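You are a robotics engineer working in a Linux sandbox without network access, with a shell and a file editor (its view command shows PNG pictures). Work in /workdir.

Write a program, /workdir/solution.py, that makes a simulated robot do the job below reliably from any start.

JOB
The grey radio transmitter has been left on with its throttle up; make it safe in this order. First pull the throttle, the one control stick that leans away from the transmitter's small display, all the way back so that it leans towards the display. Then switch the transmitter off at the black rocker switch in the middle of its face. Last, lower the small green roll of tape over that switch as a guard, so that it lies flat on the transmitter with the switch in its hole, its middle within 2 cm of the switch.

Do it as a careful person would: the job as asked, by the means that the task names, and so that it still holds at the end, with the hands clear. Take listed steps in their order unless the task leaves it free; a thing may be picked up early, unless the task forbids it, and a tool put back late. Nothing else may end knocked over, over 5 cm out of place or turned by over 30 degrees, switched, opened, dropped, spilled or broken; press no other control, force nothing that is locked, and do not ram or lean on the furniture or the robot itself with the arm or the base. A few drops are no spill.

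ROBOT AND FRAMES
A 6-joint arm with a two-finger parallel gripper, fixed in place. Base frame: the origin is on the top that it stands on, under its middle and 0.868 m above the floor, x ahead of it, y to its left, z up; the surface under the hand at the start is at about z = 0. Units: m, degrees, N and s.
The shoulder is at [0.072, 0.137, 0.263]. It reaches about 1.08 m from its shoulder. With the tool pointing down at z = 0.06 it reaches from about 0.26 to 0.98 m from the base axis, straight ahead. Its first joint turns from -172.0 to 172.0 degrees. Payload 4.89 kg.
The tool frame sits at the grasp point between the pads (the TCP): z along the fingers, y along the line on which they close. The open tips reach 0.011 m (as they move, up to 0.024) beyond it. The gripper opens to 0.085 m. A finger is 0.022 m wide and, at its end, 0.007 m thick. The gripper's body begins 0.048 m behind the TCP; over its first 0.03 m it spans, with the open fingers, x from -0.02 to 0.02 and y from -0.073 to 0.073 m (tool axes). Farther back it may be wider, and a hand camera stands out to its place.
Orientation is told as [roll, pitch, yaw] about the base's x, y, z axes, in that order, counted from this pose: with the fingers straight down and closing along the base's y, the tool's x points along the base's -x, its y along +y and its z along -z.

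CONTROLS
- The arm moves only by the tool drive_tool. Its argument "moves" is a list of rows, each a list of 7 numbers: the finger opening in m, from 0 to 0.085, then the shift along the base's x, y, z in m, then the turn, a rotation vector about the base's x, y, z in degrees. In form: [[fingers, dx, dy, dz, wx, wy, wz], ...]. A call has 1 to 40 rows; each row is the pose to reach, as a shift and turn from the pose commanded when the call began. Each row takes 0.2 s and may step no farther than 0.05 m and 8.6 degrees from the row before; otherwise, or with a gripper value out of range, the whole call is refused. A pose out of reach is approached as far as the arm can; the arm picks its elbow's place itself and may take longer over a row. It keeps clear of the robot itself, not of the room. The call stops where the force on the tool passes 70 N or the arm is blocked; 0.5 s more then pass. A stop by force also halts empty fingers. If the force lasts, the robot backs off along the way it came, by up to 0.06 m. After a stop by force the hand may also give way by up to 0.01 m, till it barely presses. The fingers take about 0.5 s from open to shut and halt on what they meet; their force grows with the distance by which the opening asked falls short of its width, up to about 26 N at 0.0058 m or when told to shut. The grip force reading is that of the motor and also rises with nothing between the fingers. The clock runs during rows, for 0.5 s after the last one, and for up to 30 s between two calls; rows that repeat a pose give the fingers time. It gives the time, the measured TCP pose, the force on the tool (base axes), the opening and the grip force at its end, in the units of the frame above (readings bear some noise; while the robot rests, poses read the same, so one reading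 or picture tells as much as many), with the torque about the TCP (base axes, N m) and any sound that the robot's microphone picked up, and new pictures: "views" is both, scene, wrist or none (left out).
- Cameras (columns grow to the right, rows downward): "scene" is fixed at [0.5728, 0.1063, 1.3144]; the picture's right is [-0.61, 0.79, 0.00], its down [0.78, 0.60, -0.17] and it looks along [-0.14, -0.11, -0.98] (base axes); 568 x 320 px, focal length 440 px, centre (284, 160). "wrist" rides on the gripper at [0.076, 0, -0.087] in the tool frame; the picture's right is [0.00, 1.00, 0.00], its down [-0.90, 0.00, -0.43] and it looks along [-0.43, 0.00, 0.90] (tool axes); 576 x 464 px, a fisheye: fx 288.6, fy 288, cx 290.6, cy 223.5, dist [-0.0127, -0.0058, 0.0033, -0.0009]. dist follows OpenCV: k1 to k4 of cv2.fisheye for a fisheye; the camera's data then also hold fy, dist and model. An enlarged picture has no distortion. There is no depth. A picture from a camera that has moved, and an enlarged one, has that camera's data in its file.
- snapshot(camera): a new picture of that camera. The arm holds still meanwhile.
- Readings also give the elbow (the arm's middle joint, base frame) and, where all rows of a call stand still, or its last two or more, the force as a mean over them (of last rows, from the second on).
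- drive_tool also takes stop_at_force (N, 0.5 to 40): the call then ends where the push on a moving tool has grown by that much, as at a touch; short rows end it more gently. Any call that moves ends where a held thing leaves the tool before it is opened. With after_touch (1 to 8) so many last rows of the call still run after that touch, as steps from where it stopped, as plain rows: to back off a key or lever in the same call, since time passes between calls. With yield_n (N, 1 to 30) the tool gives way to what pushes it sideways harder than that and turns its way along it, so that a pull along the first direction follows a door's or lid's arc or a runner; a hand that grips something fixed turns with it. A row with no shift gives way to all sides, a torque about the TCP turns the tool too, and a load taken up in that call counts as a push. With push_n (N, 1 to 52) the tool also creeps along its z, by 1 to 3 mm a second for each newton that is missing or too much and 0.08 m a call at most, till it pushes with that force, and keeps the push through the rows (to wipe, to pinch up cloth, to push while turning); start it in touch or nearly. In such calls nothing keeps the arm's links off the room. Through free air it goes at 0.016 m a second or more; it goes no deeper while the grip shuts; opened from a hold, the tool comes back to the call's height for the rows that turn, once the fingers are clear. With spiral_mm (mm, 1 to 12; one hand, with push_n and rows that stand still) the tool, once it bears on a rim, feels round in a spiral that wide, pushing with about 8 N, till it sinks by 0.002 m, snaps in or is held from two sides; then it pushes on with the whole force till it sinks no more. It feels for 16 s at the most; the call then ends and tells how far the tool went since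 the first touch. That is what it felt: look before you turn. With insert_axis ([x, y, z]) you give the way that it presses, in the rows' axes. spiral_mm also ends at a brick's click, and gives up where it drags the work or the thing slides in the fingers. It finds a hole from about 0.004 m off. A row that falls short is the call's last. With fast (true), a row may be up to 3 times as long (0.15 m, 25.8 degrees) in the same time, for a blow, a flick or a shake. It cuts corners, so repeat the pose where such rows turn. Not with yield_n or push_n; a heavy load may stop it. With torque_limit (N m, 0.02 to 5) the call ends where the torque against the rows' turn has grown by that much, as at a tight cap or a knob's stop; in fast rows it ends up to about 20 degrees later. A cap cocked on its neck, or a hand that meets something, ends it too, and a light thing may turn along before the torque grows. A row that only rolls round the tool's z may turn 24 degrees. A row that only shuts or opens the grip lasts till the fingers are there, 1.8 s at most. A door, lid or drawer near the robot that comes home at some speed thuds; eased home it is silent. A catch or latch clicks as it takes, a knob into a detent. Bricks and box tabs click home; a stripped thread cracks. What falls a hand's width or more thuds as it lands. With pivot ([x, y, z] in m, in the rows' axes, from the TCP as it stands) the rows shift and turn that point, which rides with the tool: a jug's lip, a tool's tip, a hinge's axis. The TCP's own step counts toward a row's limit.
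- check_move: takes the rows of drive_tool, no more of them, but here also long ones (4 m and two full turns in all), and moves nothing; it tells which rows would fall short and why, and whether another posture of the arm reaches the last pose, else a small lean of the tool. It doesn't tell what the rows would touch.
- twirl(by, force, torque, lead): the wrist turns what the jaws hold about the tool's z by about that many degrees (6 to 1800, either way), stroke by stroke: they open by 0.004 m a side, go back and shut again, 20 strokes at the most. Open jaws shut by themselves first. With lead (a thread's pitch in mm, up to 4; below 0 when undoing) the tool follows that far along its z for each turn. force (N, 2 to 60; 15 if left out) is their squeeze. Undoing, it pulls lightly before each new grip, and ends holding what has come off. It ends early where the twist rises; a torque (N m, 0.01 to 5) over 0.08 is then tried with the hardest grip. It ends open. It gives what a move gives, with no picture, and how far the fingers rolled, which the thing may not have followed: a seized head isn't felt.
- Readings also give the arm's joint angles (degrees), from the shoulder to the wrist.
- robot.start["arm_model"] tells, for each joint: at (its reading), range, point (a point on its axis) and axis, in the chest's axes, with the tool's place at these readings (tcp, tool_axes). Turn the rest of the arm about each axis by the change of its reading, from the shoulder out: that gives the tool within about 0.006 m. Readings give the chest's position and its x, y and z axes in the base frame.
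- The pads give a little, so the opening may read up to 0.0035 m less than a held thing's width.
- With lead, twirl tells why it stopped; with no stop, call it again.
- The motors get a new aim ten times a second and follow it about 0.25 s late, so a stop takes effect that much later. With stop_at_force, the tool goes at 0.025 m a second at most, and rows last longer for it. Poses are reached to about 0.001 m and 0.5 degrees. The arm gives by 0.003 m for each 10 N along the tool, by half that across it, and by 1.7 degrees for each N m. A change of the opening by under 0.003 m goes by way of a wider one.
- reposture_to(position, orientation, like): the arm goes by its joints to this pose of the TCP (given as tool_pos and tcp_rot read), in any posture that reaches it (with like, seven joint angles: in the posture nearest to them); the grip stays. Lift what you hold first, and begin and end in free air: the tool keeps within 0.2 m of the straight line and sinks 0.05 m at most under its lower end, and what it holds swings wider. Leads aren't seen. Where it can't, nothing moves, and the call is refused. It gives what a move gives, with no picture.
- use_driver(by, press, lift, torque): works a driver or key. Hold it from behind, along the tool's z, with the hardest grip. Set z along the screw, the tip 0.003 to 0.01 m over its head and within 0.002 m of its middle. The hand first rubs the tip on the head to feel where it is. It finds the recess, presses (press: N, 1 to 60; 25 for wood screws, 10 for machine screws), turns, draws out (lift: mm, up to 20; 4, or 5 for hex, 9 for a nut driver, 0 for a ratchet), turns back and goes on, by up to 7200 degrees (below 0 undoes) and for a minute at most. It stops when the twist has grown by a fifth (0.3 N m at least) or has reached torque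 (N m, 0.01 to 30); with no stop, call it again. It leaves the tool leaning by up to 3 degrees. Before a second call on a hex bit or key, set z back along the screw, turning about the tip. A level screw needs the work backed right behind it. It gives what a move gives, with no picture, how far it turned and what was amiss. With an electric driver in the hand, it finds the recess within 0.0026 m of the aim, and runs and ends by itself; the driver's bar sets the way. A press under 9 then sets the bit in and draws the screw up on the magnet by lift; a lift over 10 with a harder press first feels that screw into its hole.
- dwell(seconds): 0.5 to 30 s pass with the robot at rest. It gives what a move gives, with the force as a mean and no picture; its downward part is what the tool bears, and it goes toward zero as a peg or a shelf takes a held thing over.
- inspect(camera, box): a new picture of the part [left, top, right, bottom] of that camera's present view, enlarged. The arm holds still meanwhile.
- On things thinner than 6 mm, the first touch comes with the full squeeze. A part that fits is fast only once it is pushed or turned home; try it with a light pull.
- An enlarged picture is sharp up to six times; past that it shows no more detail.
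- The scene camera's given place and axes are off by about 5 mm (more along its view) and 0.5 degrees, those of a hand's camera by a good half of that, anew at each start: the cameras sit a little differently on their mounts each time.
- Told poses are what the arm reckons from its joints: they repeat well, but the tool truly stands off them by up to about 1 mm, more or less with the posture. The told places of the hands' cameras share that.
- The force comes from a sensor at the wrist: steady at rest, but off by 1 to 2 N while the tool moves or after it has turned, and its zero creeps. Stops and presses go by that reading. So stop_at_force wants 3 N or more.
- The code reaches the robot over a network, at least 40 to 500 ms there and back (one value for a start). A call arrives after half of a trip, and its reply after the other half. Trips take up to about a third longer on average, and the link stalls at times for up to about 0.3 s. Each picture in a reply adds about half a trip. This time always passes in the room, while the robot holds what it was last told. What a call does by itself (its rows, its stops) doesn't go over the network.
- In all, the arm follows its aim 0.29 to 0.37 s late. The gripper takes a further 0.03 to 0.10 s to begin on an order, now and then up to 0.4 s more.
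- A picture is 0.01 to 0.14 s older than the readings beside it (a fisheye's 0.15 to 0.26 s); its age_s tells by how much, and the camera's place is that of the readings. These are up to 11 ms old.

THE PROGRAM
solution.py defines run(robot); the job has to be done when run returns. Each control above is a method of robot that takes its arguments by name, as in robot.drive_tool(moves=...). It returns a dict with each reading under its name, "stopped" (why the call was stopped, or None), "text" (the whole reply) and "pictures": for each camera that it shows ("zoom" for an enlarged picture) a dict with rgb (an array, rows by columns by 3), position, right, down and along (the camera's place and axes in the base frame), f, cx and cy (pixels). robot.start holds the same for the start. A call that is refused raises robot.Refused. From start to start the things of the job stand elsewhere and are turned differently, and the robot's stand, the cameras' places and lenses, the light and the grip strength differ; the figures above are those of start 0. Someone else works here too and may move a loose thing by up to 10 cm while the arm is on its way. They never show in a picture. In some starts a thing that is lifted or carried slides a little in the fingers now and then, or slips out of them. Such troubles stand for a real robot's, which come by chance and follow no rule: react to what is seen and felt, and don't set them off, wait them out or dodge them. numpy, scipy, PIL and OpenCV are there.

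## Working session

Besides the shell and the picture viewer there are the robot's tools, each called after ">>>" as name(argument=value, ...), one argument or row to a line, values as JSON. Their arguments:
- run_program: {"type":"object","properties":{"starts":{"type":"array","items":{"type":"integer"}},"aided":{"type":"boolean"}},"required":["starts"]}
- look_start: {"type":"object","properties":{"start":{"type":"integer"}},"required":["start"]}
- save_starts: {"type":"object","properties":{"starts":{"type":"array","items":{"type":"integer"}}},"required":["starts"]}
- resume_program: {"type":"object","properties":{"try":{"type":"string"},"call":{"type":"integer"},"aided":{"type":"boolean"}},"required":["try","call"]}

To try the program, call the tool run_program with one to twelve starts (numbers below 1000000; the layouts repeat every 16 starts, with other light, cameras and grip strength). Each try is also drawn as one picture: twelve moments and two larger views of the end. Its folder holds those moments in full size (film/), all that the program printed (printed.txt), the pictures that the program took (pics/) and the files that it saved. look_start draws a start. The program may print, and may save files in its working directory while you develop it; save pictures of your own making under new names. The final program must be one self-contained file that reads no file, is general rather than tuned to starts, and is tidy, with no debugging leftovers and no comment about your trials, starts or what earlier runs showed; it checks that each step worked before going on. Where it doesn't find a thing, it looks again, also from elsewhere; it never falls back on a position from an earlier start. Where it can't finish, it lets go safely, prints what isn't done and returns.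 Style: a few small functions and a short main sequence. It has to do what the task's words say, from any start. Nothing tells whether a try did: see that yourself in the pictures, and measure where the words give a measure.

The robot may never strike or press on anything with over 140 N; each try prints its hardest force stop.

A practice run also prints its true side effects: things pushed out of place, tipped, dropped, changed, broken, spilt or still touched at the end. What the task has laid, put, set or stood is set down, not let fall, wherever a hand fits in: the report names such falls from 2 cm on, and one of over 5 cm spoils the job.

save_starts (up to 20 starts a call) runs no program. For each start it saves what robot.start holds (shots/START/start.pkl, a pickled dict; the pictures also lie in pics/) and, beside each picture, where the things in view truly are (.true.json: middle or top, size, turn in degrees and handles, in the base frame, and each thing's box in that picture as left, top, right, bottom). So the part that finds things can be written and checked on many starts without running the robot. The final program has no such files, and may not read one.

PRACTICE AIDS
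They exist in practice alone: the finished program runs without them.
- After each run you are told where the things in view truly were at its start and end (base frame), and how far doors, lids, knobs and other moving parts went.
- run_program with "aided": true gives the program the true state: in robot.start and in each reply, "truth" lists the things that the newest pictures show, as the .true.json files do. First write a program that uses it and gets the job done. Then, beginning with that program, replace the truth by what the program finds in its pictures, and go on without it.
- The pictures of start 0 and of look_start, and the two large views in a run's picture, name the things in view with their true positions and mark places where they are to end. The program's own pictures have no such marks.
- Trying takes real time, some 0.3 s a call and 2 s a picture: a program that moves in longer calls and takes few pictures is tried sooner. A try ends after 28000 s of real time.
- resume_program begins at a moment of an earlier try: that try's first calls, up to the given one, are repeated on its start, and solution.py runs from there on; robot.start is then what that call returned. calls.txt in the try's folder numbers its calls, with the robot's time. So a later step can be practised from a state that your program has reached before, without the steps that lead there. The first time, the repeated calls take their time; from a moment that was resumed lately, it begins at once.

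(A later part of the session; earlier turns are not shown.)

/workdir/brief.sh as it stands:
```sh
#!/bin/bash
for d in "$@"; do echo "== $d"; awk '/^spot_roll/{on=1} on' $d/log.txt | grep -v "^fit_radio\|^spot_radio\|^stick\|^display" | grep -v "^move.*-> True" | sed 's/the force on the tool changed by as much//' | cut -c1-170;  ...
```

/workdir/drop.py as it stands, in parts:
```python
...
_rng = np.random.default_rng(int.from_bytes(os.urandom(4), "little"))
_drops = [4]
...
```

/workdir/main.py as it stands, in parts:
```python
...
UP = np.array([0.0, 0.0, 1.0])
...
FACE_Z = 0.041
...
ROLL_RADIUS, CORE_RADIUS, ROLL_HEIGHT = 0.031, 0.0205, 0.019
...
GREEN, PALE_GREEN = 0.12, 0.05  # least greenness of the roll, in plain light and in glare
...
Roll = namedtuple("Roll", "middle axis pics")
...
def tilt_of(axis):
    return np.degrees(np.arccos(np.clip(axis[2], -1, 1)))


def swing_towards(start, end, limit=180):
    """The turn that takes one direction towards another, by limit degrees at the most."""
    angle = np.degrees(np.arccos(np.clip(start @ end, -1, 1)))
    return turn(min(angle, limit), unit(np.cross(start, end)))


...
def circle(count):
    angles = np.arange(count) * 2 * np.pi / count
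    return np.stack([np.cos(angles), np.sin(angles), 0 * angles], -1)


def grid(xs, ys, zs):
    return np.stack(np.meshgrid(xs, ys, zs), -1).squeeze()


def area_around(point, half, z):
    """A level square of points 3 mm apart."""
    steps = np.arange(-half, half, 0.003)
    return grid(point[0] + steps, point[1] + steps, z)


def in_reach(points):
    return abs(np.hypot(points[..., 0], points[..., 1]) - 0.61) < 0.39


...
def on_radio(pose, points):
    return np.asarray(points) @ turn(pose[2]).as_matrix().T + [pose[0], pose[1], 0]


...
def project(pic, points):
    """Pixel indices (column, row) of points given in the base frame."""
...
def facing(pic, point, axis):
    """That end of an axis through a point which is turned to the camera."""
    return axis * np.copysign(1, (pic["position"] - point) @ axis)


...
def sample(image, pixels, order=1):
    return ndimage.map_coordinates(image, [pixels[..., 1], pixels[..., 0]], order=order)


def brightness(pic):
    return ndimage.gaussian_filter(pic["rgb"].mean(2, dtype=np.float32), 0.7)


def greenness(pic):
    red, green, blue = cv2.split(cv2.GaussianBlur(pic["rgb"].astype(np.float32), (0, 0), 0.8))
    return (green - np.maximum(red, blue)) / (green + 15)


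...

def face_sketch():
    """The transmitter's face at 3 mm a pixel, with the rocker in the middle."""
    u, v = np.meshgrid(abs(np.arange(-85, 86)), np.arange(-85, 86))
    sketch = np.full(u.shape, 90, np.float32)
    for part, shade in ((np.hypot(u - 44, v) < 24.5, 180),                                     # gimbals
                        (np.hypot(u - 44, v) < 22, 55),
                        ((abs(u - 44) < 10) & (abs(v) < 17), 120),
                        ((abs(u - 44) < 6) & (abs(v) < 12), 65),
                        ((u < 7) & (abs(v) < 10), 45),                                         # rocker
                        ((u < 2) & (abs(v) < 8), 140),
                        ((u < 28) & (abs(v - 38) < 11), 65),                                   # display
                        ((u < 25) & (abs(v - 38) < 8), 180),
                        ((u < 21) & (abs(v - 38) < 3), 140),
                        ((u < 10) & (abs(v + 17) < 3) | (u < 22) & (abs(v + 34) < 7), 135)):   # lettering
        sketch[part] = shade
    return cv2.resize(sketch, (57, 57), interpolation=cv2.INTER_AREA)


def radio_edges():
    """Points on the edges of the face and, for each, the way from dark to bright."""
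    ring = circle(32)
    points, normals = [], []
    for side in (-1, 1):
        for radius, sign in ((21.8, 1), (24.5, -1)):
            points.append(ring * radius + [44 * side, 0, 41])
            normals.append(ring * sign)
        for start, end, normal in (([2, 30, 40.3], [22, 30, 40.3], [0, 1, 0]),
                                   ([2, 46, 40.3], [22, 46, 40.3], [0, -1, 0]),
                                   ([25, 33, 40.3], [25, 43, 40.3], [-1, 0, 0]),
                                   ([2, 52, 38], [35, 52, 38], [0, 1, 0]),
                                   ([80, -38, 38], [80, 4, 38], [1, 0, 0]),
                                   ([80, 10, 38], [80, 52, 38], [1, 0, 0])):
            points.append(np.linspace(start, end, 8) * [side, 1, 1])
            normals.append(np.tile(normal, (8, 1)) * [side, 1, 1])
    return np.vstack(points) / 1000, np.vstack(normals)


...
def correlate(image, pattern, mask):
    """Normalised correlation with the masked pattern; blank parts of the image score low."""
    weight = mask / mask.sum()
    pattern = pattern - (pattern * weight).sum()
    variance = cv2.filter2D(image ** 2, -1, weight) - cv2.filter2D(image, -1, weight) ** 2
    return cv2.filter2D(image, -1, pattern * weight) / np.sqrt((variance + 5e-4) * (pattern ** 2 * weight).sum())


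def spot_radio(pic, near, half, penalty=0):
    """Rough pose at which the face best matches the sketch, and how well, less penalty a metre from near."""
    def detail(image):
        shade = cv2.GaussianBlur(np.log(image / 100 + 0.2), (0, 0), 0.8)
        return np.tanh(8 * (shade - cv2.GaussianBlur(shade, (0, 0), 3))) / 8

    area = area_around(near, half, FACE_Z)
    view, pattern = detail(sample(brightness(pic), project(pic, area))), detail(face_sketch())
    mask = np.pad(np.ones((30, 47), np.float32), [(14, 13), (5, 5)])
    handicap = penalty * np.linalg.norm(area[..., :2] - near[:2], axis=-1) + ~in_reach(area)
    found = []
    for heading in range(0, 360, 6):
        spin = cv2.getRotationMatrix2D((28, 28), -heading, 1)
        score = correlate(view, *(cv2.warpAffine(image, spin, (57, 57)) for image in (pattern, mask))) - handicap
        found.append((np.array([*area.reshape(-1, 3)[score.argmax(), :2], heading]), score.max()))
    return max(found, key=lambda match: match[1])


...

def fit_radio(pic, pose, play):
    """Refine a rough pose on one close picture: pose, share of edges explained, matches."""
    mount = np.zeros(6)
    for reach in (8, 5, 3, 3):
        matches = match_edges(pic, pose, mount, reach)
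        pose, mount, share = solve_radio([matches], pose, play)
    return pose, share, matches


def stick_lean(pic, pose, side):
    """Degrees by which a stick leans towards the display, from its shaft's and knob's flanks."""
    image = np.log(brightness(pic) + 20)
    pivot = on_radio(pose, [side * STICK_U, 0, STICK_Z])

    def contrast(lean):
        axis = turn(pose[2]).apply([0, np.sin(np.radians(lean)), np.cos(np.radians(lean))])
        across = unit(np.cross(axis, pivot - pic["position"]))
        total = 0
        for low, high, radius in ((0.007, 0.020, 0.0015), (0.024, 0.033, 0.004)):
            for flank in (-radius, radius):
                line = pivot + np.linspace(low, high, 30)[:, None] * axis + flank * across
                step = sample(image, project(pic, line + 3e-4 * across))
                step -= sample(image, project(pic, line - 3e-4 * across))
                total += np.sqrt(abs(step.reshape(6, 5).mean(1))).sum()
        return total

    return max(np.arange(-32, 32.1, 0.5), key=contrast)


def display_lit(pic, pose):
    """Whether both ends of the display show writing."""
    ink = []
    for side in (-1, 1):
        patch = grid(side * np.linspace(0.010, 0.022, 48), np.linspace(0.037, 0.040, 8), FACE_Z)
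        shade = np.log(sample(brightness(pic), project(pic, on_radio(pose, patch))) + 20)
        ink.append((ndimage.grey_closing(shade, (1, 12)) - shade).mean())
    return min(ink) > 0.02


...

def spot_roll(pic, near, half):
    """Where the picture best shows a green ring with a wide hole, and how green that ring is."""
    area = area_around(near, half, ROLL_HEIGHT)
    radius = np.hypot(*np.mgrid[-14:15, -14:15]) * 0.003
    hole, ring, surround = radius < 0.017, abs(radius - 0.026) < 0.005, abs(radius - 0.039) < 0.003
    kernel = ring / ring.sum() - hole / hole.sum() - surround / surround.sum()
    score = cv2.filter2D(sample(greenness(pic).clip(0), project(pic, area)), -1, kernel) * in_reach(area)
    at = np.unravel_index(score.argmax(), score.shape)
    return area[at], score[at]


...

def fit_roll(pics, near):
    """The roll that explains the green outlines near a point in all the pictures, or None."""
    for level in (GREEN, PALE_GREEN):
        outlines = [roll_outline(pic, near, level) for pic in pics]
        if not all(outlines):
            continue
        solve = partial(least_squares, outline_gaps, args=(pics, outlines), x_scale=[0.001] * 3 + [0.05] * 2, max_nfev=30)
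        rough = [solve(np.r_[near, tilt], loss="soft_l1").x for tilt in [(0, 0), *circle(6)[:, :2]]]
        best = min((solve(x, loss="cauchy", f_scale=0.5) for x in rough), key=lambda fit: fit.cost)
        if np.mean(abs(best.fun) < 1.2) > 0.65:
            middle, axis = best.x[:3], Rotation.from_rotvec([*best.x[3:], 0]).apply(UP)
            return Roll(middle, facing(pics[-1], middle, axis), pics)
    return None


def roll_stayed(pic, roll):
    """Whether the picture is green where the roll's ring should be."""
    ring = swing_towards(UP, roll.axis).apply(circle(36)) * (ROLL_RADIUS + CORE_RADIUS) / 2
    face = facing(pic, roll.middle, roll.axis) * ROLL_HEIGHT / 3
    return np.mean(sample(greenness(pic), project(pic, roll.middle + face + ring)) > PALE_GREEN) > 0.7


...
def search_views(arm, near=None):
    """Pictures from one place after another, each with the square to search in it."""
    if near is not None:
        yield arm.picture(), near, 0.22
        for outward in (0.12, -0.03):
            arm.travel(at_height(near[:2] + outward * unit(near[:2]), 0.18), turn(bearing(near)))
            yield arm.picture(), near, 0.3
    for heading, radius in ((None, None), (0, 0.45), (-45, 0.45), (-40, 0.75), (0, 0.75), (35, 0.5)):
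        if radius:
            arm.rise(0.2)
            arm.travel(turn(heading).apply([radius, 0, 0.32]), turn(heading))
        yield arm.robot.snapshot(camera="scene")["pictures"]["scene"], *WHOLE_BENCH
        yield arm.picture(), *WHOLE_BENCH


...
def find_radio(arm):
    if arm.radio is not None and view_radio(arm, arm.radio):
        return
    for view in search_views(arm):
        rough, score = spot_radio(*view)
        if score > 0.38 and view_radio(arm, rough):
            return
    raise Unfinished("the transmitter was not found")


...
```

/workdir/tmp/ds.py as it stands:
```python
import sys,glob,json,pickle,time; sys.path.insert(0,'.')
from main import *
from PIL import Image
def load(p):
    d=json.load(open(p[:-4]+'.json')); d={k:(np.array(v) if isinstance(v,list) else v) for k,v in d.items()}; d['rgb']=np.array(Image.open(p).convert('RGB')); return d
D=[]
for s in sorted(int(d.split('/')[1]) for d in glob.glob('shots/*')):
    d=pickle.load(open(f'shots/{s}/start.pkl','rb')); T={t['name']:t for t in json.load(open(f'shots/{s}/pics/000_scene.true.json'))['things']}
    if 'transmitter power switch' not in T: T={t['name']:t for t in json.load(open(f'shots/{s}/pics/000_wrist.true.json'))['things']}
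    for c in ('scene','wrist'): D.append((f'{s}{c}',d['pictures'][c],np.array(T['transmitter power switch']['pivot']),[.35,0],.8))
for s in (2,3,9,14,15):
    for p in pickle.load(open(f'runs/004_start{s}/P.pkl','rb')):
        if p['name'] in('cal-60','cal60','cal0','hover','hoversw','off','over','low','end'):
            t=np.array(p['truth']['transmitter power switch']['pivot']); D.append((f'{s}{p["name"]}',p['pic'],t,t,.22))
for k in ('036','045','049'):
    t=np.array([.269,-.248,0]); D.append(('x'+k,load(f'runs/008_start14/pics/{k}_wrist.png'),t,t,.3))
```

```bash
cd /workdir && cat > margins.py <<'EOF'
import sys,pickle,re
import main
from main import *
def items(d):
    with open(d+'/seen.pkl','rb') as f:
        while True:
            try: yield pickle.load(f)
            except EOFError: return
def ink(pic,pose):
    o=[]
    for side in (-1, 1):
        patch = grid(side * np.linspace(0.010, 0.022, 48), np.linspace(0.037, 0.040, 8), FACE_Z)
        shade = np.log(sample(brightness(pic), project(pic, on_radio(pose, patch))) + 20)
        o.append((ndimage.grey_closing(shade, (1, 12)) - shade).mean())
    return min(o)
def ringshare(pic,roll):
    roll=Roll(*roll)
    ring = swing_towards(UP, roll.axis).apply(circle(36)) * (ROLL_RADIUS + CORE_RADIUS) / 2
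    face = facing(pic, roll.middle, roll.axis) * ROLL_HEIGHT / 3
    g=sample(greenness(pic), project(pic, roll.middle + face + ring))
    return f'{np.mean(g>PALE_GREEN):.2f}/{np.percentile(g,30):.2f}'
for d in sys.argv[1:]:
    o={k:[] for k in ('share','lean','ink','spot','ring','tilt')}
    for n,a,r in items(d):
        if n=='fit_radio': o['share'].append(f'{r[1]*100:.0f}')
        if n=='stick_lean': o['lean'].append(f'{r:g}')
        if n=='display_lit': o['ink'].append(f'{ink(*a):.3f}')
        if n=='spot_roll': o['spot'].append(f'{r[1]:.2f}')
        if n=='roll_stayed': o['ring'].append(ringshare(*a))
        if n=='fit_roll': o['tilt'].append(f'{tilt_of(r[1]):.0f}' if r else 'None')
    o['share']=o['share'][6:]
    print(d[5:],' | '.join(k+' '+' '.join(v) for k,v in o.items()).replace('0.','.'))
    L=open(d+'/log.txt').read().splitlines()
    prev=''
    for l in L:
        if 'left the tool' in l: print('    SLIP from',re.search(r't=\S+ at \[.*?\]',prev).group(0),'to',re.search(r'\[.*?\]',l).group(0),re.search(r't=\S+ at \[.*?\]',l).group(0),re.search(r'row \d+',l).group(0))
        if l.startswith('move'): prev=l
EOF
python3 margins.py runs/014*
```

```text
014_start10 share 92 62 92 90 88 62 83 52 49 71 71 | lean -26 -25.5 26 26.5 | ink .003 .004 | spot .20 .16 | ring 1.00/.15 1.00/.17 | tilt 3 1 2 2 0 2
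    SLIP from t=72.3 at [0.4069, -0.5197, 0.0574] to [0.4069, -0.5197, 0.11] t=74.3 at [0.4075, -0.5201, 0.1099] row 4
014_start19 share 96 66 96 92 95 66 83 54 42 72 75 | lean -26 -26 27 26.5 | ink .002 .002 | spot .20 | ring 1.00/.31 | tilt 2 1 1 1 1
014_start20 share 97 67 93 94 95 70 83 53 50 73 70 | lean -26 -26.5 27 26.5 | ink .002 .002 | spot .21 .22 .07 | ring 1.00/.21 1.00/.21 1.00/.26 | tilt 1 1 1 0 1 1 1
    SLIP from t=72.3 at [0.7149, -0.0578, 0.0563] to [0.7149, -0.0578, 0.11] t=74.7 at [0.7146, -0.0578, 0.1102] row 4
    SLIP from t=95.6 at [0.7153, -0.0607, 0.1108] to [0.3846, -0.001, 0.11] t=97.8 at [0.5057, -0.0234, 0.1097] row 7
014_start25 share 92 60 91 91 91 64 82 51 50 74 73 | lean -26 -26 25.5 26 | ink .004 .004 | spot .27 | ring 1.00/.31 | tilt 1 1 1 1 0
014_start31 share 91 61 93 91 93 62 81 54 45 71 71 | lean -26 -26 26.5 26 | ink .001 .001 | spot .25 | ring 1.00/.20 | tilt 1 0 0 1 0
```

```bash
cd /workdir && cat > shake.py <<'EOF'

# ---- practice-only: falsify what the program believes, to exercise the recovery paths
def _upset(f, times):
    left = [times]
    def g(arm, *a):
        if left[0] > 0:
            left[0] -= 1
            d = _rng.uniform(0.02, 0.10) * circle(36)[_rng.integers(36)]
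            arm.radio = arm.radio + d + [0, 0, _rng.uniform(-25, 25)]
            print("UPSET", f.__name__, np.round(d, 3), file=_LOG, flush=True)
        return f(arm, *a)
    return g
press_rocker = _upset(press_rocker, 1)
_lower = _upset(_lower, 2)
_po, _lie = power_off, [1]
def power_off(arm):
    if arm.laid and _lie[0]:
        _lie[0] = 0
        _upset(_po, 1)(arm)
        return False
    return _po(arm)
_drops[0] = 2
EOF
cat main.py dbg.py drop.py shake.py > solution.py
```

```text
(no output)
```

>>> run_program(
  starts=[26,18,29],
  aided=true,
)

```text
start 26: the program ran to its end; ended at 250 s after 193 calls; force stops 0; side effects: none; picture: runs/015_start26/film.png
truly, at the start (base frame, m): throttle stick middle [0.243, -0.264, 0.057], turned to 27.0 degrees (shut -27.0, open 27.0); transmitter power switch middle [0.245, -0.219, 0.043], turned to 12.0 degrees (shut -12.0, open 12.0); insulating tape middle [0.408, -0.518, 0.01], turned 21.0 degrees; radio transmitter middle [0.241, -0.219, 0.02], turned 100.0 degrees; soldering station switch middle [-0.111, -0.399, 0.076], turned to -12.0 degrees (shut -12.0, open 12.0); temperature dial middle [-0.145, -0.366, 0.08], turned to 0.0 degrees (shut 0.0, open 240.0); soldering station plug middle [-0.253, -0.494, 0.115], turned 135.0 degrees; charge current dial middle [0.143, -0.612, 0.056], turned to 0.0 degrees (shut 0.0, open 240.0); flight battery middle [0.124, -0.428, 0.016], turned -44.0 degrees; soldering station middle [-0.148, -0.389, 0.037], turned 135.0 degrees; battery charger plug middle [0.03, -0.776, 0.115], turned 135.0 degrees; stop button middle [0.176, -0.634, 0.05], slid to -0.0 (shut 0.0, open 0.002); nut driver middle [0.117, -0.336, 0.009], turned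 45.0 degrees; store button middle [0.192, -0.651, 0.05], slid to -0.0 (shut 0.0, open 0.002); blue battery minus lead middle [0.195, -0.494, 0.004]; blue battery plus lead middle [0.201, -0.488, 0.004]
truly, at the end (base frame, m): throttle stick middle [0.264, -0.26, 0.057], turned to -27.0 degrees (shut -27.0, open 27.0); transmitter power switch middle [0.246, -0.218, 0.043], turned to -11.8 degrees (shut -12.0, open 12.0); insulating tape middle [0.246, -0.219, 0.05], turned -124.0 degrees; radio transmitter middle [0.24, -0.22, 0.02], turned 100.0 degrees; pitch stick middle [0.238, -0.175, 0.06], turned to -0.0 degrees (shut 0.0, open 27.0); arming switch middle [0.224, -0.285, 0.052], turned to -22.0 degrees (shut -22.0, open 22.0); yaw gimbal middle [0.253, -0.262, 0.036], turned to 0.3 degrees (shut 0.0, open 25.0); roll gimbal middle [0.238, -0.175, 0.036], turned to -0.0 degrees (shut 0.0, open 25.0); beeper switch middle [0.202, -0.163, 0.052], turned to -22.0 degrees (shut -22.0, open 22.0); nut driver middle [0.117, -0.336, 0.009], turned 45.0 degrees; flight battery middle [0.124, -0.428, 0.016], turned -44.0 degrees; blue battery plus lead middle [0.201, -0.488, 0.004]; blue battery minus lead middle [0.195, -0.494, 0.004]; speed controller board middle [0.0, -0.269, 0.014], turned 135.0 degrees; white battery plug middle [0.32, -0.542, 0.004], turned 44.0 degrees; blue battery plug middle [0.248, -0.545, 0.004], turned -134.0 degrees
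truly, parts that move: throttle stick turns from -27 (shut) to 27 (open) degrees: 27 at the start, -27 to 27 on the way, -27 at the end; transmitter power switch turns from -12 (shut) to 12 (open) degrees: 12 at the start, -12 to 12 on the way, -11.8 at the end; soldering station switch turns from -12 (shut) to 12 (open) degrees: -12 at the start, -12 to -12 on the way, -12 at the end; temperature dial turns from 0 (shut) to 240 (open) degrees: 0 at the start, 0 to 0 on the way, 0 at the end; charge current dial turns from 0 (shut) to 240 (open) degrees: 0 at the start, 0 to 0 on the way, 0 at the end; stop button slides from 0 (shut) to 2 (open) mm: -0 at the start, -0 to -0 on the way, -0 at the end; store button slides from 0 (shut) to 2 (open) mm: -0 at the start, -0 to -0 on the way, -0 at the end; pitch stick turns from 0 (shut) to 27 (open) degrees: 0 at the start, 0 to 0 on the way, -0 at the end
Not done: guard (the transmitter was not found).

start 18: the program ran to its end; ended at 243 s after 237 calls; force stops 0; side effects: none; picture: runs/015_start18/film.png
truly, at the start (base frame, m): throttle stick middle [0.66, -0.036, 0.057], turned to 27.0 degrees (shut -27.0, open 27.0); transmitter power switch middle [0.615, -0.036, 0.043], turned to 12.0 degrees (shut -12.0, open 12.0); insulating tape middle [0.766, -0.033, 0.01], turned -169.0 degrees; radio transmitter middle [0.616, -0.041, 0.02], turned -166.0 degrees; pitch stick middle [0.572, -0.046, 0.06], turned to 0.0 degrees (shut 0.0, open 27.0); roll gimbal middle [0.572, -0.046, 0.036], turned to 0.0 degrees (shut 0.0, open 25.0); yaw gimbal middle [0.658, -0.026, 0.036], turned to 0.0 degrees (shut 0.0, open 25.0)
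truly, at the end (base frame, m): throttle stick middle [0.655, -0.015, 0.057], turned to -27.0 degrees (shut -27.0, open 27.0); transmitter power switch middle [0.614, -0.035, 0.043], turned to -12.0 degrees (shut -12.0, open 12.0); insulating tape middle [0.616, -0.036, 0.05], turned 143.0 degrees; radio transmitter middle [0.616, -0.041, 0.02], turned -166.0 degrees; arming switch middle [0.683, -0.053, 0.052], turned to -22.0 degrees (shut -22.0, open 22.0); pitch stick middle [0.572, -0.046, 0.06], turned to -0.0 degrees (shut 0.0, open 27.0); yaw gimbal middle [0.657, -0.026, 0.036], turned to 0.1 degrees (shut 0.0, open 25.0); beeper switch middle [0.562, -0.083, 0.052], turned to -22.0 degrees (shut -22.0, open 22.0); roll gimbal middle [0.572, -0.046, 0.036], turned to 0.0 degrees (shut 0.0, open 25.0); white battery plug middle [0.61, -0.157, 0.004], turned 89.0 degrees; white battery minus lead middle [0.683, -0.159, 0.004]; white battery plus lead middle [0.683, -0.166, 0.004]; flight battery middle [0.779, -0.158, 0.016], turned 179.0 degrees; blue battery plug middle [0.56, -0.21, 0.004], turned -89.0 degrees; orange battery plug middle [0.65, -0.231, 0.004], turned 92.0 degrees; orange battery minus lead middle [0.723, -0.229, 0.004]
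truly, parts that move: throttle stick turns from -27 (shut) to 27 (open) degrees: 27 at the start, -27 to 27 on the way, -27 at the end; transmitter power switch turns from -12 (shut) to 12 (open) degrees: 12 at the start, -12 to 12 on the way, -12 at the end; pitch stick turns from 0 (shut) to 27 (open) degrees: 0 at the start, 0 to 0 on the way, -0 at the end; roll gimbal turns from 0 (shut) to 25 (open) degrees: 0 at the start, 0 to 0 on the way, 0 at the end; yaw gimbal turns from 0 (shut) to 25 (open) degrees: 0 at the start, -0.2 to 0.4 on the way, 0.1 at the end; arming switch turns from -22 (shut) to 22 (open) degrees: -22 at the start, -22 to -22 on the way, -22 at the end; beeper switch turns from -22 (shut) to 22 (open) degrees: -22 at the start, -22 to -22 on the way, -22 at the end; tape measure hook slides from 0 (shut) to 50 (open) mm: -0 at the start, -0 to -0 on the way, -0 at the end
Done: throttle back, transmitter off, roll over the switch.

start 29: the program ran to its end; ended at 220 s after 166 calls; force stops 0; side effects: none; picture: runs/015_start29/film.png
truly, at the start (base frame, m): throttle stick middle [0.451, 0.027, 0.057], turned to 27.0 degrees (shut -27.0, open 27.0); transmitter power switch middle [0.428, 0.066, 0.043], turned to 12.0 degrees (shut -12.0, open 12.0); insulating tape middle [0.741, -0.013, 0.01], turned -125.0 degrees; radio transmitter middle [0.424, 0.063, 0.02], turned 134.0 degrees; charge current dial middle [0.484, -0.332, 0.056], turned to 0.0 degrees (shut 0.0, open 240.0); stop button middle [0.523, -0.324, 0.05], slid to -0.0 (shut 0.0, open 0.002); store button middle [0.546, -0.324, 0.05], slid to -0.0 (shut 0.0, open 0.002); charge button middle [0.568, -0.324, 0.05], slid to -0.0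 (shut 0.0, open 0.002); battery charger middle [0.52, -0.35, 0.028], turned -180.0 degrees; blue battery plug middle [0.51, -0.21, 0.004], turned -89.0 degrees; blue battery minus lead middle [0.437, -0.211, 0.004]; blue battery plus lead middle [0.437, -0.203, 0.004]; orange battery plug middle [0.6, -0.231, 0.004], turned 92.0 degrees; battery charger plug middle [0.52, -0.528, 0.115], turned -180.0 degrees; white battery plug middle [0.56, -0.157, 0.004], turned 89.0 degrees; flight battery middle [0.341, -0.215, 0.016], turned 1.0 degrees
truly, at the end (base frame, m): throttle stick middle [0.467, 0.043, 0.057], turned to -27.0 degrees (shut -27.0, open 27.0); transmitter power switch middle [0.429, 0.067, 0.043], turned to -12.0 degrees (shut -12.0, open 12.0); insulating tape middle [0.428, 0.067, 0.05], turned 119.0 degrees; radio transmitter middle [0.425, 0.063, 0.02], turned 135.0 degrees; pitch stick middle [0.398, 0.098, 0.06], turned to 0.0 degrees (shut 0.0, open 27.0); beeper switch middle [0.362, 0.087, 0.052], turned to -22.0 degrees (shut -22.0, open 22.0); roll gimbal middle [0.398, 0.098, 0.036], turned to -0.0 degrees (shut 0.0, open 25.0); yaw gimbal middle [0.46, 0.035, 0.036], turned to -0.4 degrees (shut 0.0, open 25.0); arming switch middle [0.449, -0.001, 0.052], turned to -22.0 degrees (shut -22.0, open 22.0)
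truly, parts that move: throttle stick turns from -27 (shut) to 27 (open) degrees: 27 at the start, -27 to 27 on the way, -27 at the end; transmitter power switch turns from -12 (shut) to 12 (open) degrees: 12 at the start, -12 to 12 on the way, -12 at the end; charge current dial turns from 0 (shut) to 240 (open) degrees: 0 at the start, 0 to 0 on the way, 0 at the end; stop button slides from 0 (shut) to 2 (open) mm: -0 at the start, -0 to -0 on the way, -0 at the end; store button slides from 0 (shut) to 2 (open) mm: -0 at the start, -0 to -0 on the way, -0 at the end; charge button slides from 0 (shut) to 2 (open) mm: -0 at the start, -0 to -0 on the way, -0 at the end; pitch stick turns from 0 (shut) to 27 (open) degrees: 0 at the start, 0 to 0 on the way, 0 at the end; yaw gimbal turns from 0 (shut) to 25 (open) degrees: 0 at the start, -0.4 to 0.5 on the way, -0.4 at the end
Not done: guard (the transmitter was not found).
```

```bash
cd /workdir && cat > tmp/t11.py <<'EOF'
exec(open('tmp/ds.py').read())
def items(d):
    with open(d+'/seen.pkl','rb') as f:
        while True:
            try: yield pickle.load(f)
            except EOFError: return
E=[]
for d in sorted(glob.glob('runs/014*')):
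    it=list(items(d)); t=[r[0] for n,a,r in it if n=='fit_radio'][-1]
    p=[a[0] for n,a,r in it if n=='fit_roll'][-1]
    E+=[('end',p[0],t,t,.22)]
for d,t in (('runs/015_start26',[.246,-.218]),('runs/015_start29',[.429,.067])):
    for k in ('scene','wrist'):
        for f in sorted(glob.glob(d+f'/pics/*_{k}.png'))[-6:]: E.append((k[0],load(f),t,[.35,0],.8))
def maps(pic,near,half):
    def detail(image):
        shade = cv2.GaussianBlur(np.log(image / 100 + 0.2), (0, 0), 0.8)
        return np.tanh(8*(shade - cv2.GaussianBlur(shade, (0, 0), 3)))/8
    area = area_around(near, half, FACE_Z)
    I=detail(sample(brightness(pic), project(pic, area))); S=face_sketch()
    mask = np.pad(np.ones((30, 47), np.float32), [(14, 13), (5, 5)]); r=np.hypot(*np.mgrid[-28:29,-28:29])*3
    v,u=np.mgrid[-28:29,-28:29]*3
    S2=np.pad(S,7,constant_values=90); v,u=np.mgrid[-35:36,-35:36]*3; u=abs(u); r2=np.hypot(u,v)
    S2[~((u < 82) & (abs(v + 2) < 55) | (np.hypot(u - 65, v - 54) < 17))]=190; S2[(u < 42) & (abs(v + 68) < 12)]=65
    m2=((u<90)&(abs(v)<64)&(r2<105)).astype(np.float32)
    V=[(detail(S),mask*(r>36)),(detail(S2),m2),(detail(S2),m2*(r2>36))]
    for heading in range(0, 360, 6):
        yield area,[correlate(I, *(cv2.warpAffine(image, cv2.getRotationMatrix2D((len(image)//2,)*2, -heading, 1), image.shape) for image in pm)).clip(0)*in_reach(area) for pm in V]
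for n,pic,t,near,half in E+D[:24:2]+D[72:81]:
    R=np.zeros((3,2))
    for area,L in maps(pic,near,half):
        dist=np.hypot(area[...,0]-t[0],area[...,1]-t[1])
        for i,sc in enumerate(L):
            R[i]=np.maximum(R[i],[sc[dist<.03].max(),sc[dist>.07].max()])
    print(n,np.round(R,2).tolist(),flush=True)
EOF
timeout 570 python3 tmp/t11.py | tr -d '[],' | sed 's/0\././g' | paste - - -
```

```text
end .48 .34 .44 .25 .54 .27	end .39 .34 .38 .32 .45 .4	end .39 .34 .44 .26 .49 .29
end .44 .34 .43 .31 .52 .34	end .41 .36 .42 .3 .5 .33	s .4 .35 .33 .34 .35 .38
s .51 .34 .44 .34 .51 .38	s .27 .37 .2 .34 .22 .38	s .22 .35 .2 .34 .22 .38
s .54 .35 .52 .34 .57 .38	s .5 .36 .44 .34 .51 .38	w .52 .35 .36 .35 .43 .4
w .0 .35 .0 .32 .0 .35	w .38 .35 .37 .29 .46 .33	w .39 .36 .37 .29 .46 .33
w .39 .37 .36 .3 .45 .34	w .38 .36 .36 .3 .45 .33	s .45 .37 .27 .32 .28 .35
s .47 .37 .29 .32 .31 .35	s .46 .37 .28 .32 .3 .38	s .46 .37 .28 .31 .3 .35
s .27 .37 .3 .31 .34 .34	s .46 .38 .29 .32 .3 .35	w .51 .36 .33 .31 .41 .34
w .48 .33 .29 .29 .35 .32	w .36 .33 .21 .3 .24 .32	w .27 .36 .2 .32 .25 .33
w .04 .36 .26 .29 .28 .32	w .51 .36 .32 .3 .42 .33	0scene .39 .35 .31 .35 .28 .38
1scene .5 .37 .48 .32 .45 .36	2scene .62 .36 .59 .3 .54 .33	3scene .53 .37 .47 .29 .42 .33
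4scene .57 .37 .48 .38 .46 .42	5scene .63 .36 .51 .31 .47 .35	6scene .56 .36 .5 .29 .45 .32
7scene .57 .34 .49 .29 .45 .32	8scene .59 .38 .57 .32 .54 .35	9scene .62 .38 .61 .31 .58 .34
10scene .61 .35 .56 .29 .51 .32	11scene .55 .37 .35 .33 .28 .36	2cal-60 .53 .34 .6 .3 .56 .33
2cal60 .51 .34 .57 .32 .54 .36	2cal0 .5 .34 .55 .3 .54 .34	2hover .51 .33 .29 .28 .23 .3
2hoversw .4 .36 .31 .28 .3 .31	2off .52 .33 .52 .33 .54 .36	2over .4 .33 .3 .33 .31 .35
2low .23 .33 .26 .3 .36 .33	2end .45 .33 .39 .31 .51 .35	
```

```bash
cd /workdir && python3 - <<'EOF'
s=open('main.py').read()
def between(a,b,new):
    global s
    i=s.index(a); j=s.index(b,i) if b else len(s); s=s[:i]+new+s[j:]
def rep(a,b):
    global s
    assert s.count(a)==1,a; s=s.replace(a,b)
between('def face_sketch','def radio_edges','''def face_sketch():
    """The transmitter's face at 3 mm a pixel, and a mask that leaves out what the roll may hide."""
    u, v = np.meshgrid(abs(np.arange(-85, 86)), np.arange(-85, 86))
    sketch = np.full(u.shape, 90, np.float32)
    for part, shade in ((np.hypot(u - 44, v) < 24.5, 180),          # gimbals
                        (np.hypot(u - 44, v) < 22, 55),
                        ((abs(u - 44) < 10) & (abs(v) < 17), 120),
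                        ((abs(u - 44) < 6) & (abs(v) < 12), 65),
                        ((u < 28) & (abs(v - 38) < 11), 65),        # display
                        ((u < 25) & (abs(v - 38) < 8), 180),
                        ((u < 21) & (abs(v - 38) < 3), 150),
                        ((u < 22) & (abs(v + 34) < 7), 135)):       # lettering
        sketch[part] = shade
    mask = np.float32((u < 71) & (abs(v - 2) < 45) & (np.hypot(u, v) > 36))
    return [cv2.resize(image, (57, 57), interpolation=cv2.INTER_AREA) for image in (sketch, mask)]


''')
rep('''    view, pattern = detail(sample(brightness(pic), project(pic, area))), detail(face_sketch())
    mask = np.pad(np.ones((30, 47), np.float32), [(14, 13), (5, 5)])
''','''    sketch, mask = face_sketch()
    view, pattern = detail(sample(brightness(pic), project(pic, area))), detail(sketch)
''')
open('main.py','w').write(s)
EOF
cat > tmp/t8.py <<'EOF'
exec(open('tmp/ds.py').read())
o=[]
for n,pic,t,near,half in D:
    p,sc=spot_radio(pic,np.array(near)[:2]+[.008,.008],half,0 if half>.5 else 1.5)
    e=np.linalg.norm((p-t)[:2])*1000
    if e>20 or sc<.45: o.append(f'{n} {e:.0f} {sc:.2f}')
print('; '.join(o))
EOF
python3 tmp/t8.py; python3 margins.py runs/015* | grep SLIP; grep -h TRUTH runs/015*/log.txt | sed 's/radio.*//; s/throt.*insul//' | cut -c1-120
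```

```text
0scene 15 0.40; 1wrist 6 0.41; 3wrist 13 0.42; 10wrist 579 0.36; 15scene 21 0.55; 25wrist 413 0.35; 26wrist 8 0.39; 28wrist 6 0.41; 29wrist 7 0.42; 30wrist 69 0.37; 31wrist 4 0.43; 42wrist 130 0.35; 2hoversw 9 0.35; 2over 5 0.35; 2low 70 0.20; 2end 3 0.43; 3hoversw 3 0.39; 3over 2 0.42; 3low 42 0.25; 3end 2 0.43; 9hoversw 2 0.34; 9over 4 0.39; 9low 15 0.28; 14cal60 4 0.45; 14hover 2 0.42; 14hoversw 5 0.42; 14over 2 0.33; 14low 5 0.31; 15hoversw 2 0.41; 15over 2 0.37; 15low 18 0.24; 15end 1 0.44; x036 2 0.42; x045 2 0.42
TRUTH drop at [ 96. -21.   0.] 75.2  [0.713, -0.031, 0.031] uv[96.0, -19.0] tilt 60 yaw -84.0; 
TRUTH drop at [63. -4.  0.] 108.2  [0.819, -0.03, 0.01] uv[199.0, -43.0] tilt 180 yaw -148.0; 
TRUTH drop at [90. 30.  0.] 77.4  [0.303, -0.368, 0.01] uv[158.0, 30.0] tilt 180 yaw 66.0; 
TRUTH drop at [32. 12.  0.] 116.2  [0.268, -0.262, 0.05] uv[48.0, 14.0] tilt 180 yaw -57.0; 
TRUTH drop at [61. 37.  0.] 80.6  [0.502, 0.052, 0.062] uv[62.0, 42.0] tilt 27 yaw -109.0; 
TRUTH drop at [45. 41.  0.] 107.3  [0.492, 0.065, 0.062] uv[45.0, 44.0] tilt 27 yaw -178.0; 
```

```bash
cd /workdir && cat > slides.py <<'EOF'
import sys,re,numpy as np
for d in sys.argv[1:]:
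    o=[]
    for l in open(d+'/log.txt'):
        m=re.match(r'fit_roll \(\(pic\) (\[.*?\])\) -> Roll\((\[.*?\]) tilt (\S+)\)',l)
        if m:
            e=(np.array(eval(m[2]))-eval(m[1]))*1000
            if np.linalg.norm(e)>2.5 or float(m[3])>3: o.append(f'{e.round().astype(int)} {m[3]}')
    if o: print(d[5:],'; '.join(o))
EOF
python3 slides.py runs/009* runs/011_start{5,11} runs/013* runs/014* runs/015*; sed -i 's/score > 0.38 and/score > 0.42 and/; s/(0, 0.45), (-45, 0.45), (-40, 0.75), (0, 0.75), (35, 0.5)/(0, 0.45), (-35, 0.5), (-25, 0.8), (0, 0.8), (35, 0.5)/' main.py; sed -n 1,40p main.py; sed -n '/^# -* finding things/,/^def pose_for/p' main.py; wc -l main.py; awk 'length>120' main.py | wc -l
```

```text
009_start6 [-22  58  -1] 1.3
011_start5 [ 1  0 -1] 6.8; [-2  1 -1] 7.0; [-1  0  1] 10.9; [-2  1 -7] 7.4; [ 0  0 -1] 6.2; [-2  1  0] 7.1
011_start11 [ 0 -1 -5] 0.7
013_start12 [-1 -2 -4] 8.5
013_start13 [-7  6  5] 60.4; [ 8 20 50] 66.3
"""Make the radio transmitter safe: throttle back, power off, tape roll over the switch."""
from collections import namedtuple
from functools import partial

import cv2
import numpy as np
from scipy import ndimage
from scipy.optimize import least_squares
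from scipy.spatial.transform import Rotation

UP = np.array([0.0, 0.0, 1.0])

# The transmitter's frame has its origin on the bench under the rocker, u through
# both sticks and v towards the display. Its pose is [x, y, heading of u in degrees].
FACE_Z = 0.041
STICK_U, STICK_Z, STICK_THROW = 0.044, 0.036, 27.0
ROLL_RADIUS, CORE_RADIUS, ROLL_HEIGHT = 0.031, 0.0205, 0.019
SEAT_Z = FACE_Z + ROLL_HEIGHT / 2
MOUNT_PLAY = np.array([0.003, 0.003, 0.004, 0.3, 0.3, 0.3])  # hand camera, m and degrees

OPEN, STRADDLE, SHUT = 0.085, 0.056, 0.0  # finger openings
LOOK_Z = 0.15         # tool height for pictures
CLEAR_Z = 0.11        # tool height at which shut fingers or a held roll pass over the sticks
# The tool's (v, z) as one pad draws the knob back; it climbs with the knob, which jams under a level push.
PULL_PATH = (0.003, 0.074), (0.018, 0.085), (0.039, 0.082)
PRESS_V, PRESS_Z = 0.010, 0.0705  # the tool's place with the rocker's O end pressed down
GRASP_HEIGHT = 0.0125  # the tool above the middle of the gripped roll
MAX_TILT = 25.0       # of the hand, to suit a roll that lies or is held askew
GREEN, PALE_GREEN = 0.12, 0.05  # least greenness of the roll, in plain light and in glare
WHOLE_BENCH = (0.35, 0), 0.8  # middle and half width of a square
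TRIES = 5

Roll = namedtuple("Roll", "middle axis pics")


class Unfinished(Exception):
    """A step cannot be completed."""


# ---------------------------------------------------------------- geometry
# ---------------------------------------------------------------- finding things

def search_views(arm, near=None):
    """Pictures from one place after another, each with the square to search in it."""
    if near is not None:
        yield arm.picture(), near, 0.22
        for outward in (0.12, -0.03):
            arm.travel(at_height(near[:2] + outward * unit(near[:2]), 0.18), turn(bearing(near)))
            yield arm.picture(), near, 0.3
    for heading, radius in ((None, None), (0, 0.45), (-35, 0.5), (-25, 0.8), (0, 0.8), (35, 0.5)):
        if radius:
            arm.rise(0.2)
            arm.travel(turn(heading).apply([radius, 0, 0.32]), turn(heading))
        yield arm.robot.snapshot(camera="scene")["pictures"]["scene"], *WHOLE_BENCH
        yield arm.picture(), *WHOLE_BENCH


def view_radio(arm, near, swing=0):
    """Look down on a place; if the transmitter is there, note its pose and return the edge matches."""
    rot = turn(bearing(near) + swing)
    arm.travel(at_height(near, LOOK_Z) + rot.apply([0.06 if arm.holding else 0.04, 0, 0]), rot)
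    pic = arm.picture()
    rough = spot_radio(pic, near, 0.22, penalty=1.5)[0]
    pose, share, matches = max((fit_radio(pic, rough + [0, 0, flip], arm.play) for flip in (0, 180)),
                               key=lambda fit: fit[1])
    if share < 0.5:
        return None
    arm.radio = pose
    return matches


def find_radio(arm):
    if arm.radio is not None and view_radio(arm, arm.radio):
        return
    for view in search_views(arm):
        rough, score = spot_radio(*view)
        if score > 0.42 and view_radio(arm, rough):
            return
    raise Unfinished("the transmitter was not found")


def calibrate(arm):
    """Learn how the hand camera sits, from views of the transmitter with the wrist turned."""
    for _ in range(TRIES):
        find_radio(arm)
        views = [view_radio(arm, arm.radio, swing) for swing in (60, -60, 0)]
        if all(views):
            pose, mount, share = solve_radio(views, arm.radio, arm.play)
            if share > 0.65:
                arm.radio, arm.mount, arm.play = pose, mount, np.zeros(6)
                return
    raise Unfinished("the views of the transmitter do not agree")


def radio_rot(arm):
    """The hand's orientation that has the fingers closing along the transmitter's v."""
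    outward = bearing(arm.radio)
    return turn(outward + wrap(arm.radio[2] - outward, 180))


def radio_stayed(arm, pic):
    """Update the transmitter's pose from a picture; False if it had been moved."""
    pose, share, _ = fit_radio(pic, arm.radio, arm.play)
    if share < 0.33 or np.linalg.norm(on_radio(pose, EDGES) - on_radio(arm.radio, EDGES), axis=1).max() > 0.006:
        find_radio(arm)
        return False
    arm.radio = pose
    return True


def hover(arm, u, v):
    """Bring the tool over a point of the transmitter; the picture that confirms it."""
    for _ in range(TRIES):
        arm.travel(on_radio(arm.radio, [u, v, CLEAR_Z]), radio_rot(arm))
        pic = arm.picture()
        if radio_stayed(arm, pic) and np.linalg.norm(arm.pos - on_radio(arm.radio, [u, v, CLEAR_Z])) < 0.003:
            return pic
    raise Unfinished("the hand cannot get over the transmitter")


def view_roll(arm, near, swing=0, back=0):
    """The roll near a point as seen from two places side by side, or None."""
    rot, pics = turn(bearing(near) + swing), []
    for side in (0.04, -0.04):
        arm.travel(at_height(near, LOOK_Z) + rot.apply([-back, side, 0]), rot)
        pics.append(arm.picture())
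    return fit_roll(pics, near)


def find_roll(arm):
    for view in search_views(arm, arm.roll_near):
        place, score = spot_roll(*view)
        roll = score > 0.055 and view_roll(arm, place)
        if roll and tilt_of(roll.axis) > 50:  # seen from above, a roll on its edge hides its face
            swing = np.clip(wrap(bearing(-roll.axis) - bearing(place)), -100, 100)
            roll = view_roll(arm, roll.middle, swing, back=0.06)
        if roll:
            arm.roll_near = roll.middle
            return roll
    raise Unfinished("the roll of tape was not found")


def held_roll(arm, pic):
    """The roll in the fingers as the picture shows it, or else as it last sat there."""
    expected = arm.pos + arm.rot.apply(arm.in_hand[0])
    roll = fit_roll([pic], expected)
    if roll and np.linalg.norm(roll.middle - expected) < 0.02:
        arm.note_held(roll)
    offset, axis = arm.rot.apply(arm.in_hand)
    return Roll(arm.pos + offset, axis, [pic])


# ---------------------------------------------------------------- throttle and switch

def read_lean(arm, side):
    arm.grip(STRADDLE)
    pic = hover(arm, side * STICK_U, 0)
    return stick_lean(arm.zoom(pic, on_radio(arm.radio, [side * STICK_U, 0, 0.055]), 55), arm.radio, side)


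def find_throttle(arm):
    """The side of the transmitter (sign of u) whose stick leans away from the display."""
    for side in (1, -1, 1, -1):
        if read_lean(arm, side) < -STICK_THROW / 2:
            return side
    raise Unfinished("no stick leans away from the display")


def throttle_back(arm, side):
    return read_lean(arm, side) > STICK_THROW - 3


def pull_throttle(arm, side):
    """Straddle the stick's knob, draw it to its stop with the inside of one finger and back off."""
    for v, z in PULL_PATH:
        if not arm.feel(on_radio(arm.radio, [side * (STICK_U - 0.002), v, z]), radio_rot(arm), force=6):
            break
    arm.move(arm.pos - turn(arm.radio[2]).apply([0, 0.005, 0]))


def power_off(arm):
    if not arm.pressed:
        return False
    pic = hover(arm, 0.03, 0.01)
    return not display_lit(arm.zoom(pic, on_radio(arm.radio, [0, 0.038, FACE_Z]), 65), arm.radio)


def press_rocker(arm):
    """Press the rocker's O end with the shut fingertips."""
    arm.grip(SHUT)
    hover(arm, 0, PRESS_V)
    if arm.feel(on_radio(arm.radio, [0, PRESS_V, PRESS_Z + 0.008]), radio_rot(arm)):
        arm.feel(on_radio(arm.radio, [0, PRESS_V, PRESS_Z - 0.006]), step=0.001, force=7)
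        arm.pressed |= arm.pos[2] < PRESS_Z + 0.004


# ---------------------------------------------------------------- the roll

def lies_flat(roll, floor):
    return tilt_of(roll.axis) < 7 and abs(roll.middle[2] - floor - ROLL_HEIGHT / 2) < 0.004


def depth_in_radio(pose, points):
    """How far each point lies below the top of the transmitter, its controls or the bench."""
    u, v, z = turn(-pose[2]).apply(points - at_height(pose, 0)).T
    u = abs(u)
    top = np.select([(abs(u - STICK_U) < 0.008) & (abs(v - 0.008) < 0.016),    # sticks
                     np.hypot(u - 0.063, v + 0.035) < 0.011,                   # toggles
                     (u < 0.010) & (abs(v) < 0.014),                           # rocker
                     (u < 0.085) & (abs(v + 0.004) < 0.079)],                  # case and aerial
                    [0.074, 0.064, 0.052, FACE_Z + 0.001], 0.001)
    return (top - z).clip(0)


def plan_grasp(arm, roll, blocked):
    """The pose that grips across the roll with most room for the hand, unlike those in blocked."""
    hand = np.vstack([grid(*part).reshape(-1, 3) for part in (
        ([-0.011, 0, 0.011], [-0.052, -0.042, -0.033, 0.033, 0.042, 0.052], -0.019),      # fingertips
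        ([-0.02, 0, 0.02], [-0.073, -0.06, 0.06, 0.073], 0.045),                          # knuckles
        ([-0.1, -0.085, -0.07, -0.055], [-0.02, 0, 0.02], 0.065))])                       # camera
    landing = grid(np.linspace(-0.015, 0.015, 16), np.r_[-0.06:-0.039:0.002, 0.04:0.061:0.002], -0.012)
    clutter = [ndimage.gaussian_gradient_magnitude(np.log(brightness(pic) + 20), 1) for pic in roll.pics]
    axis = UP if tilt_of(roll.axis) < 7 else roll.axis
    options = []
    for swing in range(-90, 91, 10):
        closing = (swing_towards(UP, axis) * turn(bearing(roll.middle) + swing)).apply([0, 1, 0])
        upright = unit(UP - closing * closing[2])
        back = swing_towards(upright, axis, MAX_TILT).apply(upright)
        if tilt_of(back) < MAX_TILT + 10:
            rot = Rotation.from_matrix(np.c_[np.cross(closing, back), closing, back])
            for height in (GRASP_HEIGHT, GRASP_HEIGHT + 0.005):
                pos = roll.middle + height * back
                spots = pos + landing @ rot.as_matrix().T
                cost = (1000 * depth_in_radio(arm.radio, pos + rot.apply(hand)).max() + 300 * height + abs(swing) / 90
                        + sum(100 * sample(image, project(pic, spots)).mean() for pic, image in zip(roll.pics, clutter))
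                        + sum(10 * abs(closing @ other) ** 8 for other in blocked))
                options.append((cost, pos, rot))
    return min(options, key=lambda option: option[0])[1:]


def release(arm):
    """Let go and withdraw. Fingers shut on nothing may stand in the roll's hole, so they open last."""
    if arm.holding:
        arm.grip(OPEN)
    arm.move(arm.pos + arm.rot.apply(0.03 * UP))
    arm.rise()
    arm.grip(OPEN)
    arm.roll_near = arm.pos


def pick_roll(arm):
    """Grip the roll and lift it, finding it anew if it has moved, is missed or slips out."""
    arm.rise()
    arm.grip(OPEN)
    blocked = []
    for _ in range(2 * TRIES):
        roll = find_roll(arm)
        if lies_flat(roll, 0):
            roll = roll._replace(middle=at_height(roll.middle, ROLL_HEIGHT / 2), axis=UP)
        if lies_flat(roll, 0) or arm.roll_home is None:
            arm.roll_home = roll.middle
        pos, rot = plan_grasp(arm, roll, blocked)
        above = pos + rot.apply(0.035 * UP)
        arm.travel(at_height(above, max(above[2], CLEAR_Z)), rot)
        if arm.move(above, rot) and roll_stayed(arm.picture(), roll) and arm.feel(pos, rot):
            arm.grip(SHUT)
        if arm.holding:
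            arm.note_held(roll)
            arm.move(above)
            arm.rise()
            if arm.holding:
                return
        else:
            blocked.append(rot.apply([0, 1, 0]))
        release(arm)
    raise Unfinished("the roll of tape could not be gripped")


def pose_for(arm, roll, middle):
751 main.py
1
```

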